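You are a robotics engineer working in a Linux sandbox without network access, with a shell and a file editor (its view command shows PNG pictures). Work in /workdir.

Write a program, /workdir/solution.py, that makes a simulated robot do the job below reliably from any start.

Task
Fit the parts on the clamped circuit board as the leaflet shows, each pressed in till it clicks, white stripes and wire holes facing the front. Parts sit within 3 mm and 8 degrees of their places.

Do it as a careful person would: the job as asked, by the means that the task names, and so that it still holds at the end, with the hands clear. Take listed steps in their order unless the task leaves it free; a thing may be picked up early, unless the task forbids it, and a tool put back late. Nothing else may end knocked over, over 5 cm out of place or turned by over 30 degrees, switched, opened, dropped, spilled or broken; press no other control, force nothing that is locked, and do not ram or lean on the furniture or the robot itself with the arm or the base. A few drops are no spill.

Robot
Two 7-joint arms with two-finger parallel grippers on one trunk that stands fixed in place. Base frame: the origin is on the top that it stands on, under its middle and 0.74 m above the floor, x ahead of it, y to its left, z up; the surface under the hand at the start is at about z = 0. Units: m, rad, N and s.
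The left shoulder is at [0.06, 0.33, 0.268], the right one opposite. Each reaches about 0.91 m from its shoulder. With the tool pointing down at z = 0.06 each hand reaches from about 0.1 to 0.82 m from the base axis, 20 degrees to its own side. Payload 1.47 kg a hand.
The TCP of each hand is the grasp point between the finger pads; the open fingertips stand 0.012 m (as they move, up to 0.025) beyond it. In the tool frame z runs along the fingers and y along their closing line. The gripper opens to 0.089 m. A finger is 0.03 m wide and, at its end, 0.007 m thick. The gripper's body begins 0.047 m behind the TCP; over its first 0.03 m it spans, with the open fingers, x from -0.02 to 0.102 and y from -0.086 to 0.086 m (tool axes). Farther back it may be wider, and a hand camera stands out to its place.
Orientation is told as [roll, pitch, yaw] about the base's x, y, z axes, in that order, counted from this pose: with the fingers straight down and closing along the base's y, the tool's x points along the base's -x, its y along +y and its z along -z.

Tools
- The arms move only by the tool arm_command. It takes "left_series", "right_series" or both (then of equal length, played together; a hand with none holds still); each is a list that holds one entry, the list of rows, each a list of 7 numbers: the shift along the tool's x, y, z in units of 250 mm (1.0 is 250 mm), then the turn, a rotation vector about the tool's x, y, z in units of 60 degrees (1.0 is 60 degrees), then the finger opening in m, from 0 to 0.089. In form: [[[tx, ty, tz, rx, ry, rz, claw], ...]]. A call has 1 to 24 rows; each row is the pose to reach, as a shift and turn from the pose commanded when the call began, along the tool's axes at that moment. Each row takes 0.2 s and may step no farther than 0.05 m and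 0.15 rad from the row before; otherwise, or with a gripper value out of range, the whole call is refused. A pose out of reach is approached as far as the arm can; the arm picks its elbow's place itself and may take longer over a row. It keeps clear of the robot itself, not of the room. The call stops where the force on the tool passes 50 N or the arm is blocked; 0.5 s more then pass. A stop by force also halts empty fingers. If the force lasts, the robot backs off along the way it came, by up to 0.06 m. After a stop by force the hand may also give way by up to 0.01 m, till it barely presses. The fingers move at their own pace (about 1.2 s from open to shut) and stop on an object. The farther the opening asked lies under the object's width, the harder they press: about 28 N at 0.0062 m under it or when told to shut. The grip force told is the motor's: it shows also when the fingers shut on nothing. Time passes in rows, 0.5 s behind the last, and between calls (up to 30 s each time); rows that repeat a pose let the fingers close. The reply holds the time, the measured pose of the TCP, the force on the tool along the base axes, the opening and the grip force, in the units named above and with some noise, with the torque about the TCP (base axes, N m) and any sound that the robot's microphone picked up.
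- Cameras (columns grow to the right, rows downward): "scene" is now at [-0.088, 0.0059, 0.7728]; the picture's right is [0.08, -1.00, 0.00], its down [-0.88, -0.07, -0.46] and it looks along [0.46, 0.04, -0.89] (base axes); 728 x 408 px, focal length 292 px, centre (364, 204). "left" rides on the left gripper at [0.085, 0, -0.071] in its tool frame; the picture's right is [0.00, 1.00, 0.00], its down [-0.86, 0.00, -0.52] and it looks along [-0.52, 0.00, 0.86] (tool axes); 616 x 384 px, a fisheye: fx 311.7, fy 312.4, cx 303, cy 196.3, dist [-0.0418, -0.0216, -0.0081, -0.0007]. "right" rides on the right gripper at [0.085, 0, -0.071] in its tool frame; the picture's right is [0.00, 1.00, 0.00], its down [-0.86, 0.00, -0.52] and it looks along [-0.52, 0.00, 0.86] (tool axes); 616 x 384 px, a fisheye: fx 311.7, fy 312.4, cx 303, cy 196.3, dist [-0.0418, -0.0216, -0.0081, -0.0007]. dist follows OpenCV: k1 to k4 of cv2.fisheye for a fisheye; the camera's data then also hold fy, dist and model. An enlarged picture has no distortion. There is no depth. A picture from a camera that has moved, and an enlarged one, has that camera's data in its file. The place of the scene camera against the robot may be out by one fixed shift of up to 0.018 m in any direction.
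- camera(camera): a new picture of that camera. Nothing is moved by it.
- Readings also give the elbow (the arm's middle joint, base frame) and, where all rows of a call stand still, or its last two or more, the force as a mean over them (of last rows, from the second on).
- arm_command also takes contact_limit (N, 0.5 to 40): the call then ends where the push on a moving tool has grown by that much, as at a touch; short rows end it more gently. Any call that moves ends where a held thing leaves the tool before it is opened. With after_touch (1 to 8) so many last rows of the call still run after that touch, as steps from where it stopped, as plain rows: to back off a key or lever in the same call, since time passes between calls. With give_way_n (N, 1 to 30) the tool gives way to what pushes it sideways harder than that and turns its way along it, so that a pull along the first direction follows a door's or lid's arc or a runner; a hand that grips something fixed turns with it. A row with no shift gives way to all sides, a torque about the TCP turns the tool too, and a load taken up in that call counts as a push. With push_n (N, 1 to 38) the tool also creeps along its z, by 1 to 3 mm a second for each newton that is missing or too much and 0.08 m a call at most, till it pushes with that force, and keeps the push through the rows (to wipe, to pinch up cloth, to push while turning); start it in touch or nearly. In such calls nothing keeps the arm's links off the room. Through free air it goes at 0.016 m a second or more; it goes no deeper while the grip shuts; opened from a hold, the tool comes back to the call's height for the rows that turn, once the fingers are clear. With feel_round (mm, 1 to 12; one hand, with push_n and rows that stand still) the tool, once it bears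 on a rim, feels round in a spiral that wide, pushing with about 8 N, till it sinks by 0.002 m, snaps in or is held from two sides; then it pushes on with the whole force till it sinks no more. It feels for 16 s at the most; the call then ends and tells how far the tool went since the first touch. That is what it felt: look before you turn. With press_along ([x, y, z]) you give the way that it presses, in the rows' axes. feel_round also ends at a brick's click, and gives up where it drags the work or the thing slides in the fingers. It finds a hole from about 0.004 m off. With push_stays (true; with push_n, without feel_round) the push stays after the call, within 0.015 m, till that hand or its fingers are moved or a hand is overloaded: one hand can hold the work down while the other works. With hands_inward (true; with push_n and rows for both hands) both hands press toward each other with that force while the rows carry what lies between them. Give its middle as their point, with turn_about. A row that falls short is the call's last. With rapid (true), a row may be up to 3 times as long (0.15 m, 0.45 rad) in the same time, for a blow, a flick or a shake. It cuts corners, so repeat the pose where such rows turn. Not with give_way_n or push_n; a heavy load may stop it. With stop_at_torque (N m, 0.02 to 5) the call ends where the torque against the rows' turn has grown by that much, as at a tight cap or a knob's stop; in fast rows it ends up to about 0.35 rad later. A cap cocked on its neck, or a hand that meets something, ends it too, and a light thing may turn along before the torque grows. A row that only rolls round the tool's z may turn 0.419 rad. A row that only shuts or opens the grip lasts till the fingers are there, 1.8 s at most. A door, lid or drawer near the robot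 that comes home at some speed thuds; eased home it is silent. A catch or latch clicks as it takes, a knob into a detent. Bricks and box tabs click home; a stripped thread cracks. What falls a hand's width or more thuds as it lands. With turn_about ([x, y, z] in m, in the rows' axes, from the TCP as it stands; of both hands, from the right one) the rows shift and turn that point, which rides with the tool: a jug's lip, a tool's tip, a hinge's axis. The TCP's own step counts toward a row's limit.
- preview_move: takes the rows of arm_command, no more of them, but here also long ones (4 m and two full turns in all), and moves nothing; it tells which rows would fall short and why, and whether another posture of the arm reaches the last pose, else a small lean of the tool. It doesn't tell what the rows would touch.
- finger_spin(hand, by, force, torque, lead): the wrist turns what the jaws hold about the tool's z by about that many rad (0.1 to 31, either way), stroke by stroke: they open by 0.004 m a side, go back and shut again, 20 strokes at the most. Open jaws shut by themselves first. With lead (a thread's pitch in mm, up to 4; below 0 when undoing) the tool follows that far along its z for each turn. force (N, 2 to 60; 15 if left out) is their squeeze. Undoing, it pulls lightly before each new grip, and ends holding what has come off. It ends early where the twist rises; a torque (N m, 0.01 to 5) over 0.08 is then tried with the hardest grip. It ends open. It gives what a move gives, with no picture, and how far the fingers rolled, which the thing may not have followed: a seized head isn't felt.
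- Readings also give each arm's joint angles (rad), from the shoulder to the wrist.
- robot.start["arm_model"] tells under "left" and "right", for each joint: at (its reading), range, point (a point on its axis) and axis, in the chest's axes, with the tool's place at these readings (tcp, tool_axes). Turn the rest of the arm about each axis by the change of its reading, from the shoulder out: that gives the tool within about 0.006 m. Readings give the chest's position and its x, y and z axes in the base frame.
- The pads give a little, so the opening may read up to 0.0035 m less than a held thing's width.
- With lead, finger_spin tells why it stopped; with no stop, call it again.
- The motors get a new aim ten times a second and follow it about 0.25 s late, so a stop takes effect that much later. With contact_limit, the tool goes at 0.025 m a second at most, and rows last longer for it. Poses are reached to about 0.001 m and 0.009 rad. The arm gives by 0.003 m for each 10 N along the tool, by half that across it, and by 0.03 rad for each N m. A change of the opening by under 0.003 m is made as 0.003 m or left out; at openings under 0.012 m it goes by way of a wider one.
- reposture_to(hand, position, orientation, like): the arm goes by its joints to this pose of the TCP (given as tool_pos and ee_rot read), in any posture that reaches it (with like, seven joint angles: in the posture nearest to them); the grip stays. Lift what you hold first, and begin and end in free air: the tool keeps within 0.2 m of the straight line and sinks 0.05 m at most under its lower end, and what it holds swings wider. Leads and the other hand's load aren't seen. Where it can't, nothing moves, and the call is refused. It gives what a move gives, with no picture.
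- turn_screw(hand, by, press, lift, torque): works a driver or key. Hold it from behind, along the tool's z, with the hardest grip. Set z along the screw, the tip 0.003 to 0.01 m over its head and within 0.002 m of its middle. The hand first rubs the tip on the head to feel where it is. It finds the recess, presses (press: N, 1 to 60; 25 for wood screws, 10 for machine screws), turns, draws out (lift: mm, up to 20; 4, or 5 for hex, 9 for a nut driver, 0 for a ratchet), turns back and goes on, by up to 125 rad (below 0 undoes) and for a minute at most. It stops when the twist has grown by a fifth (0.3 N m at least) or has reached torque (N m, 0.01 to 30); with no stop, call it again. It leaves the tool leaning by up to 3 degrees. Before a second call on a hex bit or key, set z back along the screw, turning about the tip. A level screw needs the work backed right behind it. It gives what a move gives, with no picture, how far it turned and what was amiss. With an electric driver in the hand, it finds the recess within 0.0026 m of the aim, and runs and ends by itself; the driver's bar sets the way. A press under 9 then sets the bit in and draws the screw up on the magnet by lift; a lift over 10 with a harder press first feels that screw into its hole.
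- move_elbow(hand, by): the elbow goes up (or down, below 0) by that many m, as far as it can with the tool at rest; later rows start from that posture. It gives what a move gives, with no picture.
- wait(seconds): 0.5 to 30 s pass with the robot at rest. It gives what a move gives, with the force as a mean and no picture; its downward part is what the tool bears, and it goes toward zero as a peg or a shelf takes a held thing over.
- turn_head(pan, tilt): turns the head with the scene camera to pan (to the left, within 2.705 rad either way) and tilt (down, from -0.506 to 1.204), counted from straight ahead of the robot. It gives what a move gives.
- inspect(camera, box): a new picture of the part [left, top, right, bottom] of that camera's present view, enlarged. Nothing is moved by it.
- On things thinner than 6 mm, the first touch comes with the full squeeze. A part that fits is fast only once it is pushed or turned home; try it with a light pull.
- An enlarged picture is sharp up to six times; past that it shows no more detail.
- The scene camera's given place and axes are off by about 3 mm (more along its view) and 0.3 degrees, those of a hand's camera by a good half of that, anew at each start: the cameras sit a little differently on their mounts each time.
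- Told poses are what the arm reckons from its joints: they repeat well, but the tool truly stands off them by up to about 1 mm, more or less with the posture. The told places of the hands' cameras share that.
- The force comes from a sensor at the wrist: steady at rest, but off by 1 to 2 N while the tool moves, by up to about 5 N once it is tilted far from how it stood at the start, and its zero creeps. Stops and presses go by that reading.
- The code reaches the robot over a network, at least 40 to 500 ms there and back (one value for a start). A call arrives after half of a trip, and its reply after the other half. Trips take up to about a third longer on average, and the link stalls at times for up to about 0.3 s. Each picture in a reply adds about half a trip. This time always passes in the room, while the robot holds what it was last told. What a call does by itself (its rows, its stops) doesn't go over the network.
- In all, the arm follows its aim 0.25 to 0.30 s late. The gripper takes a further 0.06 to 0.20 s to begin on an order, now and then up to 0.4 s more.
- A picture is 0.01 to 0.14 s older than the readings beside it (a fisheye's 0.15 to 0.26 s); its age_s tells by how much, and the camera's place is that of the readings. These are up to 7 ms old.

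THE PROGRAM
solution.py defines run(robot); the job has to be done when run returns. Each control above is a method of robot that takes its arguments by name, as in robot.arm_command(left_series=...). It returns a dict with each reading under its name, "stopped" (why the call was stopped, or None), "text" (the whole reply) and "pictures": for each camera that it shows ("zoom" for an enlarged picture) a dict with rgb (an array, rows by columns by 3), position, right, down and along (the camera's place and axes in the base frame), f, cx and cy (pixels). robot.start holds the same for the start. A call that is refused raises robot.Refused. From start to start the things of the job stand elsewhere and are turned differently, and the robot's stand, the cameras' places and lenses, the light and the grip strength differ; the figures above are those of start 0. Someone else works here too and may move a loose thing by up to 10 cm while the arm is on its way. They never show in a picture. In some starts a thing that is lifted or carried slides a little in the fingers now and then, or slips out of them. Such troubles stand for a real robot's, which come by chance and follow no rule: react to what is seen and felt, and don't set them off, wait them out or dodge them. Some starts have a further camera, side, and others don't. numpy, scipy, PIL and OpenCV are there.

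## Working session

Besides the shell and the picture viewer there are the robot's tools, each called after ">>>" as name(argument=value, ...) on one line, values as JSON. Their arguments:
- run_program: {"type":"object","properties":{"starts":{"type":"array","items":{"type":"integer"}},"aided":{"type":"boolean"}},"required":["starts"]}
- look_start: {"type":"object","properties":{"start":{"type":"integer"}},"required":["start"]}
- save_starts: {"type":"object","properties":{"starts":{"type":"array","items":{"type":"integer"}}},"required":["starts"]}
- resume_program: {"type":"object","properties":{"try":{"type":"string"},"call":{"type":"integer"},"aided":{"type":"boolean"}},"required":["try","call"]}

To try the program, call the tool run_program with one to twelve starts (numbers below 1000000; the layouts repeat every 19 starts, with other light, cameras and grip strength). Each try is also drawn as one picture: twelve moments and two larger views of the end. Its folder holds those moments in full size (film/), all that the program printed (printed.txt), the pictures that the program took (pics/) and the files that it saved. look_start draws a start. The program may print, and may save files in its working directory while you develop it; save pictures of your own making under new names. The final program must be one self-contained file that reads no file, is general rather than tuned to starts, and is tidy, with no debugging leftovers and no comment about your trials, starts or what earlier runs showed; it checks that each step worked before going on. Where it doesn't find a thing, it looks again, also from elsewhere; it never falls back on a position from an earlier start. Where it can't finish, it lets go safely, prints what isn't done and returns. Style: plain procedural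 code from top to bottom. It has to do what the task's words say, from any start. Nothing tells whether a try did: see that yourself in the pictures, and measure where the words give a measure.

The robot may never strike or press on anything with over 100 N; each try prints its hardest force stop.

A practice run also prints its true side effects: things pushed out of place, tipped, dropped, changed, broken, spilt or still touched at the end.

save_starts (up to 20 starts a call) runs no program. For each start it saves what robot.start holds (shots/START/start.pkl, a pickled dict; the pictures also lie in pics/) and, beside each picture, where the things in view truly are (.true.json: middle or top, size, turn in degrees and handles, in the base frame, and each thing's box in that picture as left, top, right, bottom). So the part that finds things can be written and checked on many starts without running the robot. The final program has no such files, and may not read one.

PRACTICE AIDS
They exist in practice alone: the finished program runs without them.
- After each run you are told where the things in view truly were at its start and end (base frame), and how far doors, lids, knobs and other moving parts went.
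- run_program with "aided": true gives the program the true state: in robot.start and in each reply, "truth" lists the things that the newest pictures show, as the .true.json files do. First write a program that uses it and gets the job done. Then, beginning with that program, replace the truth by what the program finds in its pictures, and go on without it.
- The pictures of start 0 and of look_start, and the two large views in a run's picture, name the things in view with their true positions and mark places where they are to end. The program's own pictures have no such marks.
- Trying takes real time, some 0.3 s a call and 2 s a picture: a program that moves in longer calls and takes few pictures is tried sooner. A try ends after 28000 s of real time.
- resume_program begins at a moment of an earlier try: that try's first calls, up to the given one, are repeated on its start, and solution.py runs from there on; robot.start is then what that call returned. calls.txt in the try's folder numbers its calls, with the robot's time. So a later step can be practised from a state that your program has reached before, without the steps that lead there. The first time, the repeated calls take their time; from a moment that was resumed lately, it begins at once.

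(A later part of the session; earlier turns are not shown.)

>>> run_program(starts=[0], aided=true)

```text
start 0: the program ran to its end; ended at 230 s after 157 calls; force stops 1, the hardest at 50 N; side effects: none; picture: runs/005_start0/film.png
truly, at the start (base frame, m): mains terminal middle [0.511, 0.345, 0.007], turned -59.0 degrees; film capacitor middle [0.534, -0.359, 0.006], turned -132.0 degrees; ring choke middle [0.269, 0.161, 0.009], turned -43.0 degrees; dimming module middle [0.147, -0.123, 0.008], turned 166.0 degrees; bulk capacitor middle [0.241, 0.293, 0.011], turned -129.0 degrees; bulk capacitor middle [0.29, 0.419, 0.011], turned 179.0 degrees; power transformer middle [0.5, -0.077, 0.017], turned -163.0 degrees; transistor cooler middle [0.433, 0.161, 0.012], turned 123.0 degrees; output capacitor middle [0.201, -0.2, 0.008], turned -145.0 degrees; output capacitor middle [0.25, -0.146, 0.008], turned 36.0 degrees; output terminal middle [0.498, -0.132, 0.007], turned -88.0 degrees; leaflet middle [0.656, -0.072, 0.133], turned -85.0 degrees; left kitting block middle [0.37, 0.28, 0.006], turned -90.0 degrees; right kitting block middle [0.37, -0.28, 0.006], turned -90.0 degrees
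truly, at the end (base frame, m): mains terminal middle [0.511, 0.345, 0.007], turned -59.0 degrees; film capacitor middle [0.534, -0.359, 0.006], turned -132.0 degrees; ring choke middle [0.269, 0.161, 0.009], turned -43.0 degrees; dimming module middle [0.147, -0.123, 0.008], turned 166.0 degrees; bulk capacitor middle [0.241, 0.293, 0.011], turned -129.0 degrees; bulk capacitor middle [0.29, 0.419, 0.011], turned 179.0 degrees; power transformer middle [0.5, -0.077, 0.017], turned -163.0 degrees; transistor cooler middle [0.433, 0.161, 0.012], turned 123.0 degrees; output capacitor middle [0.201, -0.2, 0.008], turned -145.0 degrees; output capacitor middle [0.25, -0.146, 0.008], turned 36.0 degrees; output terminal middle [0.498, -0.132, 0.007], turned -88.0 degrees; left kitting block middle [0.37, 0.28, 0.006], turned -90.0 degrees; right kitting block middle [0.37, -0.28, 0.006], turned -90.0 degrees; leaflet middle [0.656, -0.072, 0.133], turned -85.0 degrees
left [0.3  0.45 0.3 ] err [  35.6 -118.5  -68.5] [ 0.019 -0.003  0.113] t 193.6 None q [3.037, 0.705, -3.046, 2.63, 0.045, 1.213, -3.075]
.1733]
right_ee_rot: [0.003, 0.004, -0.331]
right_contact_force: [-0.5, -0.1, 0.6]
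right_moment: [0.01, -0.07, 0.0]
right_width: 0.0889
right_grasp_force: 0.0
right_joint angles: [2.414, -1.576, -1.175, 1.99, -1.405, 1.93, -1.518]
right_elbow: [0.3109, -0.489, 0.2869]
left joints allow a turn about the tool's z of: [0.0, -6.283]
chest position: [0.0001, -0.0, 0.268]
chest axes: [[1.0, 0.0, 0.0], [0.0, 1.0, 0.0], [0.0, 0.0, 1.0]]
head pan, tilt: [0.082, 1.089]
stops so far: 1, the hardest at 50 N
move right [ 0.3  -0.45  0.3 ] err [ 0.4 -1.7  0.4] [ 0.009 -0.002  0.002] t 196.0 None q [1.67, -1.808, -0.51, 2.262, -0.918, 2.496, -2.155]
move left [0.4058 0.28   0.1272] err [-1.3  0.1 -0.2] [ 0.004 -0.001  0.002] t 198.4 None q [2.806, -0.194, -2.681, 2.126, -0.014, 1.384, -2.988]
move right [ 0.4058 -0.28    0.1272] err [-0.1 -0.4  0.1] [-0.     0.004  0.005] t 200.4 None q [2.084, -1.684, -1.283, 1.986, -1.038, 2.171, -1.997]
move right [ 0.33 -0.05  0.15] err [-1.4 -0.9  1.4] [-0.003  0.004 -0.002] t 202.3 None q [2.512, -1.52, -1.211, 2.328, -1.278, 1.796, -1.4]
move right [ 0.33 -0.05  0.15] err [-1.1 -1.4  1.4] [ 0.002  0.005 -0.   ] t 203.1 None q [2.508, -1.524, -1.211, 2.33, -1.279, 1.794, -1.403]
move left [0.33   0.1461 0.2307] err [0.  0.3 0.4] [ 0.001 -0.     0.003] t 208.1 None q [2.108, -0.127, -2.398, 2.745, 1.333, 1.775, -2.822]
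move right [ 0.33 -0.05  0.15] err [-0.7 -1.5  0.9] [ 0.002 -0.    -0.   ] t 211.3 None q [2.438, -1.346, -1.258, 2.347, -1.192, 1.625, 0.12]
move right [ 0.33 -0.05  0.15] err [-0.7 -1.1  0.9] [ 0.004  0.002 -0.   ] t 214.8 None q [2.506, -1.525, -1.211, 2.334, -1.283, 1.792, -1.403]
move left [0.33   0.1461 0.2307] err [-0.1 -0.4  0.2] [ 0.001 -0.     0.003] t 217.1 None q [2.108, -0.129, -2.396, 2.745, 1.333, 1.773, -2.822]
move right [ 0.33 -0.05  0.15] err [-1.  -1.2  0.5] [-0.002  0.001 -0.002] t 220.6 None q [2.443, -1.342, -1.26, 2.344, -1.19, 1.627, 0.124]
move right [ 0.33 -0.05  0.15] err [-0.6 -1.3  1.2] [0.002 0.007 0.005] t 223.9 None q [2.51, -1.531, -1.21, 2.33, -1.281, 1.798, -1.408]
move left [0.33   0.1461 0.2307] err [-0.1 -0.4  0.2] [ 0.001 -0.     0.003] t 226.3 None q [2.108, -0.129, -2.396, 2.745, 1.333, 1.773, -2.822]
move right [ 0.33 -0.05  0.15] err [-0.9 -1.2  0.8] [-0.002 -0.     0.004] t 229.6 None q [2.445, -1.349, -1.258, 2.344, -1.194, 1.634, 0.12]
```

```bash
cd /workdir; tail -n +2 runs/005_start0/printed.txt | grep -E "^(move|PIC)" | cut -c1-220 | tail -70; ls runs/005_start0/pics | grep png | tr '\n' ' '
```

```text
move left [0.2851 0.4182 0.1766] err [ 1.5 -2.3 -0.4] [0.008 0.006 0.155] t 109.2 None q [2.702, 0.799, -3.06, 2.84, 0.054, 1.105, -3.063]
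move left [0.3  0.4  0.25] err [-12.8  14.6 -70.6] [0.019 0.003 0.476] t 110.0 None q [2.704, 0.806, -3.049, 2.834, 0.052, 1.112, -3.061]
move right [ 0.5342 -0.0876  0.0722] err [-0.7 -0.5 -0.2] [-0.006  0.006  0.001] t 112.6 None q [2.688, -1.492, -1.59, 1.365, -0.972, 1.759, -1.88]
PIC power transformer -0.3 0
move right [ 0.4922 -0.0746  0.0823] err [-1.  -0.3  0.2] [0. 0. 0.] t 114.3 None q [2.47, -1.264, -1.564, 2.089, -1.452, 1.447, -1.422]
PIC power transformer -0.3 0.7
move right [ 0.5019 -0.069   0.0823] err [-0.7  0.   0.7] [ 0.003  0.004 -0.004] t 117.3 None q [2.648, -1.187, -1.662, 1.833, -1.222, 1.543, -0.047]
PIC power transformer -1.8 0.7
move right [ 0.4951 -0.0762  0.0826] err [-1.3 -0.6  0.3] [ 0.     0.002 -0.   ] t 120.2 None q [2.48, -1.051, -1.696, 2.037, -1.185, 1.239, 1.445]
PIC power transformer -3.3 0.5
move right [ 0.4951 -0.0762  0.1826] err [-1.  -0.3  0.2] [0.005 0.007 0.006] t 123.3 None q [2.475, -1.169, -1.407, 1.89, -1.133, 1.59, -0.236]
move right [ 0.4951 -0.0762  0.1826] err [-0.4  0.   0.8] [0.004 0.003 0.002] t 126.0 None q [2.506, -1.306, -1.328, 1.881, -1.237, 1.707, -1.511]
move right [ 0.3  -0.4   0.25] err [-0.1 -1.2  0.4] [ 0.008 -0.002  0.004] t 128.4 None q [1.482, -1.775, -0.696, 2.485, -0.923, 2.231, -2.183]
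move left [0.4672 0.1716 0.0672] err [-0.4 -1.1  0.5] [-0.006  0.    -0.004] t 130.8 None q [2.672, -0.641, -2.335, 1.894, -0.138, 1.243, -2.438]
PIC transistor cooler 0.3 0
move left [0.4252 0.1586 0.0773] err [-0.4  0.   0.8] [-0.009 -0.    -0.001] t 132.5 None q [2.606, 0.016, -2.14, 2.581, -0.194, 0.459, -2.206]
PIC transistor cooler 0.3 0.7
move left [0.4349 0.153  0.0773] err [-0.4 -0.6  0.5] [-0.002 -0.003  0.007] t 135.4 None q [2.679, -0.234, -2.182, 2.33, -0.421, 0.826, -0.531]
PIC transistor cooler 1.8 0.7
move left [0.4281 0.1602 0.0776] err [-0.2 -0.3  0.5] [-0.004 -0.001  0.002] t 138.4 None q [2.583, -0.056, -2.149, 2.505, -0.127, 0.571, 0.698]
PIC transistor cooler 3.3 0.5
move left [0.4281 0.1602 0.1776] err [-0.3 -0.3  0.5] [-0.002 -0.005  0.001] t 141.5 None q [2.625, 0.257, -2.227, 2.356, 0.248, 0.955, -1.253]
move left [0.4281 0.1602 0.1776] err [-0.5  0.2  0.4] [-0.005  0.    -0.007] t 144.1 None q [2.667, 0.241, -2.271, 2.354, 0.232, 0.955, -2.571]
move left [0.3  0.4  0.25] err [ 40.9 -77.9 -23.5] [-0.001 -0.005  0.112] t 145.7 None q [3.058, 0.682, -3.047, 2.632, 0.066, 1.185, -3.063]
move right [ 0.2352 -0.2106  0.0632] err [-0.9 -1.1  0.6] [-0.003  0.003  0.004] t 147.7 None q [1.682, -1.667, -1.539, 2.677, -1.035, 1.689, -1.567]
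PIC output capacitor -0.3 0
move right [ 0.1932 -0.1976  0.0733] err [-0.6 -1.8  1.4] [ 0.004 -0.003 -0.001] t 149.5 None q [1.712, -1.569, -1.122, 3.149, -1.264, 1.63, -1.126]
PIC output capacitor -0.3 0.7
move right [ 0.2029 -0.192   0.0733] err [-0.7 -1.3  1.2] [-0.003  0.001 -0.003] t 152.4 None q [1.845, -1.216, -1.168, 2.95, -1.061, 1.447, 0.312]
PIC output capacitor -1.8 0.7
move right [ 0.1961 -0.1992  0.0736] err [-0.5 -1.2  1.1] [ 0.001  0.006 -0.   ] t 155.3 None q [1.426, -1.22, -0.956, 3.142, -1.0, 1.22, 1.597]
PIC output capacitor -3.3 0.5
move right [ 0.1961 -0.1992  0.1736] err [-0.6 -1.   1.6] [0.    0.002 0.001] t 158.6 None q [1.831, -1.587, -0.775, 2.882, -0.794, 1.772, 0.155]
move right [ 0.1961 -0.1992  0.1736] err [-0.2 -0.9  1.2] [0.004 0.003 0.004] t 161.2 None q [2.005, -1.759, -0.812, 2.859, -0.871, 1.943, -1.03]
move left [0.3  0.4  0.25] err [ 36.6 -71.5 -20.2] [ 0.01  -0.003  0.114] t 161.9 None q [3.044, 0.7, -3.049, 2.632, 0.052, 1.204, -3.072]
move right [ 0.2842 -0.1566  0.0632] err [-0.9 -0.5  0.9] [0.003 0.011 0.004] t 163.3 None q [1.981, -1.681, -1.538, 2.464, -1.056, 1.649, -1.494]
PIC output capacitor -0.3 0
move right [ 0.2422 -0.1436  0.0733] err [-0.7 -0.8  1.8] [ 0.005 -0.002 -0.001] t 165.1 None q [2.079, -1.445, -1.285, 2.892, -1.396, 1.6, -0.998]
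PIC output capacitor -0.3 0.7
move right [ 0.2519 -0.138   0.0733] err [-0.4 -1.2  0.8] [-0.002  0.004  0.001] t 168.0 None q [2.187, -1.244, -1.353, 2.697, -1.171, 1.511, 0.393]
PIC output capacitor -1.8 0.7
move right [ 0.2451 -0.1452  0.0736] err [-0.9 -1.1  0.8] [0.    0.001 0.005] t 170.9 None q [1.904, -1.129, -1.251, 2.878, -1.196, 1.236, 1.808]
PIC output capacitor -3.3 0.5
move right [ 0.2451 -0.1452  0.1736] err [-0.6 -1.7  1.2] [0.004 0.005 0.006] t 174.1 None q [2.07, -1.459, -0.972, 2.697, -0.972, 1.707, 0.206]
move right [ 0.2451 -0.1452  0.1736] err [-0.1 -1.3  1. ] [0.005 0.003 0.005] t 176.7 None q [2.241, -1.693, -0.969, 2.67, -1.07, 1.937, -0.99]
move left [0.3  0.4  0.25] err [ 35.6 -70.7 -20.5] [ 0.019 -0.003  0.113] t 177.5 None q [3.042, 0.702, -3.042, 2.634, 0.047, 1.206, -3.068]
move right [ 0.5322 -0.1426  0.0622] err [-1.2 -0.2 -0.1] [0.006 0.012 0.002] t 179.5 None q [2.557, -1.679, -1.412, 1.445, -1.162, 1.916, -1.869]
PIC output terminal -0.3 0
move right [ 0.4902 -0.1296  0.0723] err [-0.6 -0.5  1. ] [0.005 0.003 0.003] t 181.2 None q [2.307, -1.567, -1.438, 2.203, -1.641, 1.686, -1.487]
PIC output terminal -0.3 0.7
move right [ 0.4999 -0.124   0.0723] err [-0.5 -0.5  0.4] [0.003 0.001 0.001] t 184.1 None q [2.48, -1.515, -1.454, 1.953, -1.478, 1.81, -0.042]
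PIC output terminal -1.8 0.7
move right [ 0.4931 -0.1312  0.0726] err [-1.2 -0.7  0.7] [0.001 0.006 0.001] t 187.1 None q [2.313, -1.555, -1.443, 2.124, -1.529, 1.665, 1.454]
PIC output terminal -3.3 0.5
move right [ 0.4931 -0.1312  0.1726] err [-0.4 -0.4  1.1] [0.004 0.002 0.008] t 190.2 None q [2.389, -1.51, -1.215, 1.99, -1.36, 1.864, -0.22]
move right [ 0.4931 -0.1312  0.1726] err [-0.8 -0.9  0.7] [0.005 0.002 0.002] t 192.8 None q [2.414, -1.576, -1.175, 1.99, -1.405, 1.93, -1.522]
move left [0.3  0.45 0.3 ] err [  35.6 -118.5  -68.5] [ 0.019 -0.003  0.113] t 193.6 None q [3.037, 0.705, -3.046, 2.63, 0.045, 1.213, -3.075]
move right [ 0.3  -0.45  0.3 ] err [ 0.4 -1.7  0.4] [ 0.009 -0.002  0.002] t 196.0 None q [1.67, -1.808, -0.51, 2.262, -0.918, 2.496, -2.155]
move left [0.4058 0.28   0.1272] err [-1.3  0.1 -0.2] [ 0.004 -0.001  0.002] t 198.4 None q [2.806, -0.194, -2.681, 2.126, -0.014, 1.384, -2.988]
move right [ 0.4058 -0.28    0.1272] err [-0.1 -0.4  0.1] [-0.     0.004  0.005] t 200.4 None q [2.084, -1.684, -1.283, 1.986, -1.038, 2.171, -1.997]
move right [ 0.33 -0.05  0.15] err [-1.4 -0.9  1.4] [-0.003  0.004 -0.002] t 202.3 None q [2.512, -1.52, -1.211, 2.328, -1.278, 1.796, -1.4]
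move right [ 0.33 -0.05  0.15] err [-1.1 -1.4  1.4] [ 0.002  0.005 -0.   ] t 203.1 None q [2.508, -1.524, -1.211, 2.33, -1.279, 1.794, -1.403]
move left [0.33   0.1461 0.2307] err [0.  0.3 0.4] [ 0.001 -0.     0.003] t 208.1 None q [2.108, -0.127, -2.398, 2.745, 1.333, 1.775, -2.822]
move right [ 0.33 -0.05  0.15] err [-0.7 -1.5  0.9] [ 0.002 -0.    -0.   ] t 211.3 None q [2.438, -1.346, -1.258, 2.347, -1.192, 1.625, 0.12]
move right [ 0.33 -0.05  0.15] err [-0.7 -1.1  0.9] [ 0.004  0.002 -0.   ] t 214.8 None q [2.506, -1.525, -1.211, 2.334, -1.283, 1.792, -1.403]
move left [0.33   0.1461 0.2307] err [-0.1 -0.4  0.2] [ 0.001 -0.     0.003] t 217.1 None q [2.108, -0.129, -2.396, 2.745, 1.333, 1.773, -2.822]
move right [ 0.33 -0.05  0.15] err [-1.  -1.2  0.5] [-0.002  0.001 -0.002] t 220.6 None q [2.443, -1.342, -1.26, 2.344, -1.19, 1.627, 0.124]
move right [ 0.33 -0.05  0.15] err [-0.6 -1.3  1.2] [0.002 0.007 0.005] t 223.9 None q [2.51, -1.531, -1.21, 2.33, -1.281, 1.798, -1.408]
move left [0.33   0.1461 0.2307] err [-0.1 -0.4  0.2] [ 0.001 -0.     0.003] t 226.3 None q [2.108, -0.129, -2.396, 2.745, 1.333, 1.773, -2.822]
move right [ 0.33 -0.05  0.15] err [-0.9 -1.2  0.8] [-0.002 -0.     0.004] t 229.6 None q [2.445, -1.349, -1.258, 2.344, -1.194, 1.634, 0.12]
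000_left.png 000_right.png 000_scene.png 006_zoom.png 009_zoom.png 011_zoom.png 014_zoom.png 020_zoom.png 023_zoom.png 025_zoom.png 028_zoom.png 035_zoom.png 037_zoom.png 040_zoom.png 042_zoom.png 049_zoom.png 051_zoom.png 054_zoom.png 056_zoom.png 063_zoom.png 065_zoom.png 067_zoom.png 069_zoom.png 076_zoom.png 078_zoom.png 080_zoom.png 083_zoom.png 089_zoom.png 091_zoom.png 094_zoom.png 096_zoom.png 102_zoom.png 104_zoom.png 107_zoom.png 109_zoom.png 115_zoom.png 117_zoom.png 120_zoom.png 122_zoom.png 128_zoom.png 130_zoom.png 132_zoom.png 135_zoom.png 140_zoom.png 143_zoom.png 145_zoom.png 147_zoom.png 154_zoom.png 156_zoom.png 162_zoom.png 163_zoom.png 165_zoom.png 166_zoom.png 167_right.png 172_zoom.png 173_zoom.png 175_zoom.png 176_zoom.png 177_right.png 182_zoom.png 183_zoom.png 185_zoom.png 186_zoom.png 187_right.png 
```

```bash
cd /workdir; grep -n -i -B3 -A3 "stop" runs/005_start0/printed.txt | grep -i -E "force|block|^.*move" | cut -c1-330 | grep -v "contact_force\|grasp_force" | head -10; cat > dev/mont.py <<'EOF'
import sys,cv2,numpy as np,glob
def mont(ims,cols,size,out):
    t=[]
    for im in ims:
        if isinstance(im,str): im=cv2.imread(im)
        s=size/max(im.shape[:2]); im=cv2.resize(im,None,fx=s,fy=s,interpolation=cv2.INTER_AREA if s<1 else cv2.INTER_CUBIC)
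        c=np.zeros((size,size,3),np.uint8); c[:im.shape[0],:im.shape[1]]=im[:size,:size]; t.append(c)
    while len(t)%cols: t.append(np.zeros_like(t[0]))
    cv2.imwrite(out,np.vstack([np.hstack(t[i:i+cols]) for i in range(0,len(t),cols)]))
if __name__=='__main__':
    mont(sys.argv[4:],int(sys.argv[2]),int(sys.argv[3]),sys.argv[1])
EOF
F=($(ls runs/005_start0/pics/*zoom.png)); python3 dev/mont.py /tmp/a.png 4 400 ${F[@]:0:16};python3 dev/mont.py /tmp/b.png 4 400 ${F[@]:16:16};python3 dev/mont.py /tmp/c.png 4 400 ${F[@]:32:14};python3 dev/mont.py /tmp/d.png 4 400 ${F[@]:46:12}
```

```text
29:move right [ 0.5682 -0.3696  0.0612] err [-17.1  -2.1  14.6] [-0.004 -0.035  0.017] t 28.7 stopped in row 8 (right hand): the force on the tool passed its limit at 50 N (the readings are from after the stop); the commanded pose is now the measured one q [2.325, -0.956, -2.145, 1.503, -0.555, 1.581, -2.581]
37:stopped in row 8 (right hand): the force on the tool passed its limit at 50 N (the readings are from after the stop); the commanded pose is now the measured one
39-move right [ 0.5262 -0.3566  0.0713] err [-0.7 -0.5 -0.1] [ 0.002  0.006 -0.002] t 30.6 None q [1.88, -0.51, -1.934, 2.32, -0.885, 0.665, -2.253]
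72-move right [ 0.1812 -0.1336  0.0632] err [-0.4 -0.6  1.2] [-0.008  0.009  0.006] t 65.9 None q [1.784, -0.604, -1.285, 2.852, -0.185, 0.853, -2.033]
74-move right [ 0.1392 -0.1206  0.0733] err [-1.2 -1.2  1.6] [0.001 0.004 0.005] t 68.4 None q [1.562, -0.648, -0.323, 3.065, -0.504, 0.77, -1.166]
100-move left [0.2429 0.285  0.0763] err [-0.5  8.6 -2.2] [-0.14   0.089 -1.346] t 86.8 None q [2.967, 0.972, -2.512, 3.163, 0.616, 0.958, -2.869]
115-move left [0.2361 0.2922 0.0766] err [ 6.3  1.3 -2.5] [ 0.058  0.045 -2.851] t 87.7 None q [2.967, 0.97, -2.513, 3.163, 0.616, 0.958, -2.869]
130-move left [0.2361 0.2922 0.1766] err [0.4 0.3 0.3] [-0.003  0.005  0.006] t 90.5 None q [2.496, 1.44, -2.477, 2.918, 0.658, 1.623, -1.995]
131-move left [0.2361 0.2922 0.1766] err [ 0.5  0.2 -0.1] [-0.004  0.004  0.003] t 93.1 None q [2.834, 1.251, -2.7, 2.955, 0.428, 1.426, -3.037]
148-move left [0.2822 0.4166 0.0763] err [  3.1 -45.3  34.4] [-0.112  0.385  0.025] t 97.6 None q [2.859, 0.463, -3.053, 2.808, 0.065, 1.04, -3.065]
```

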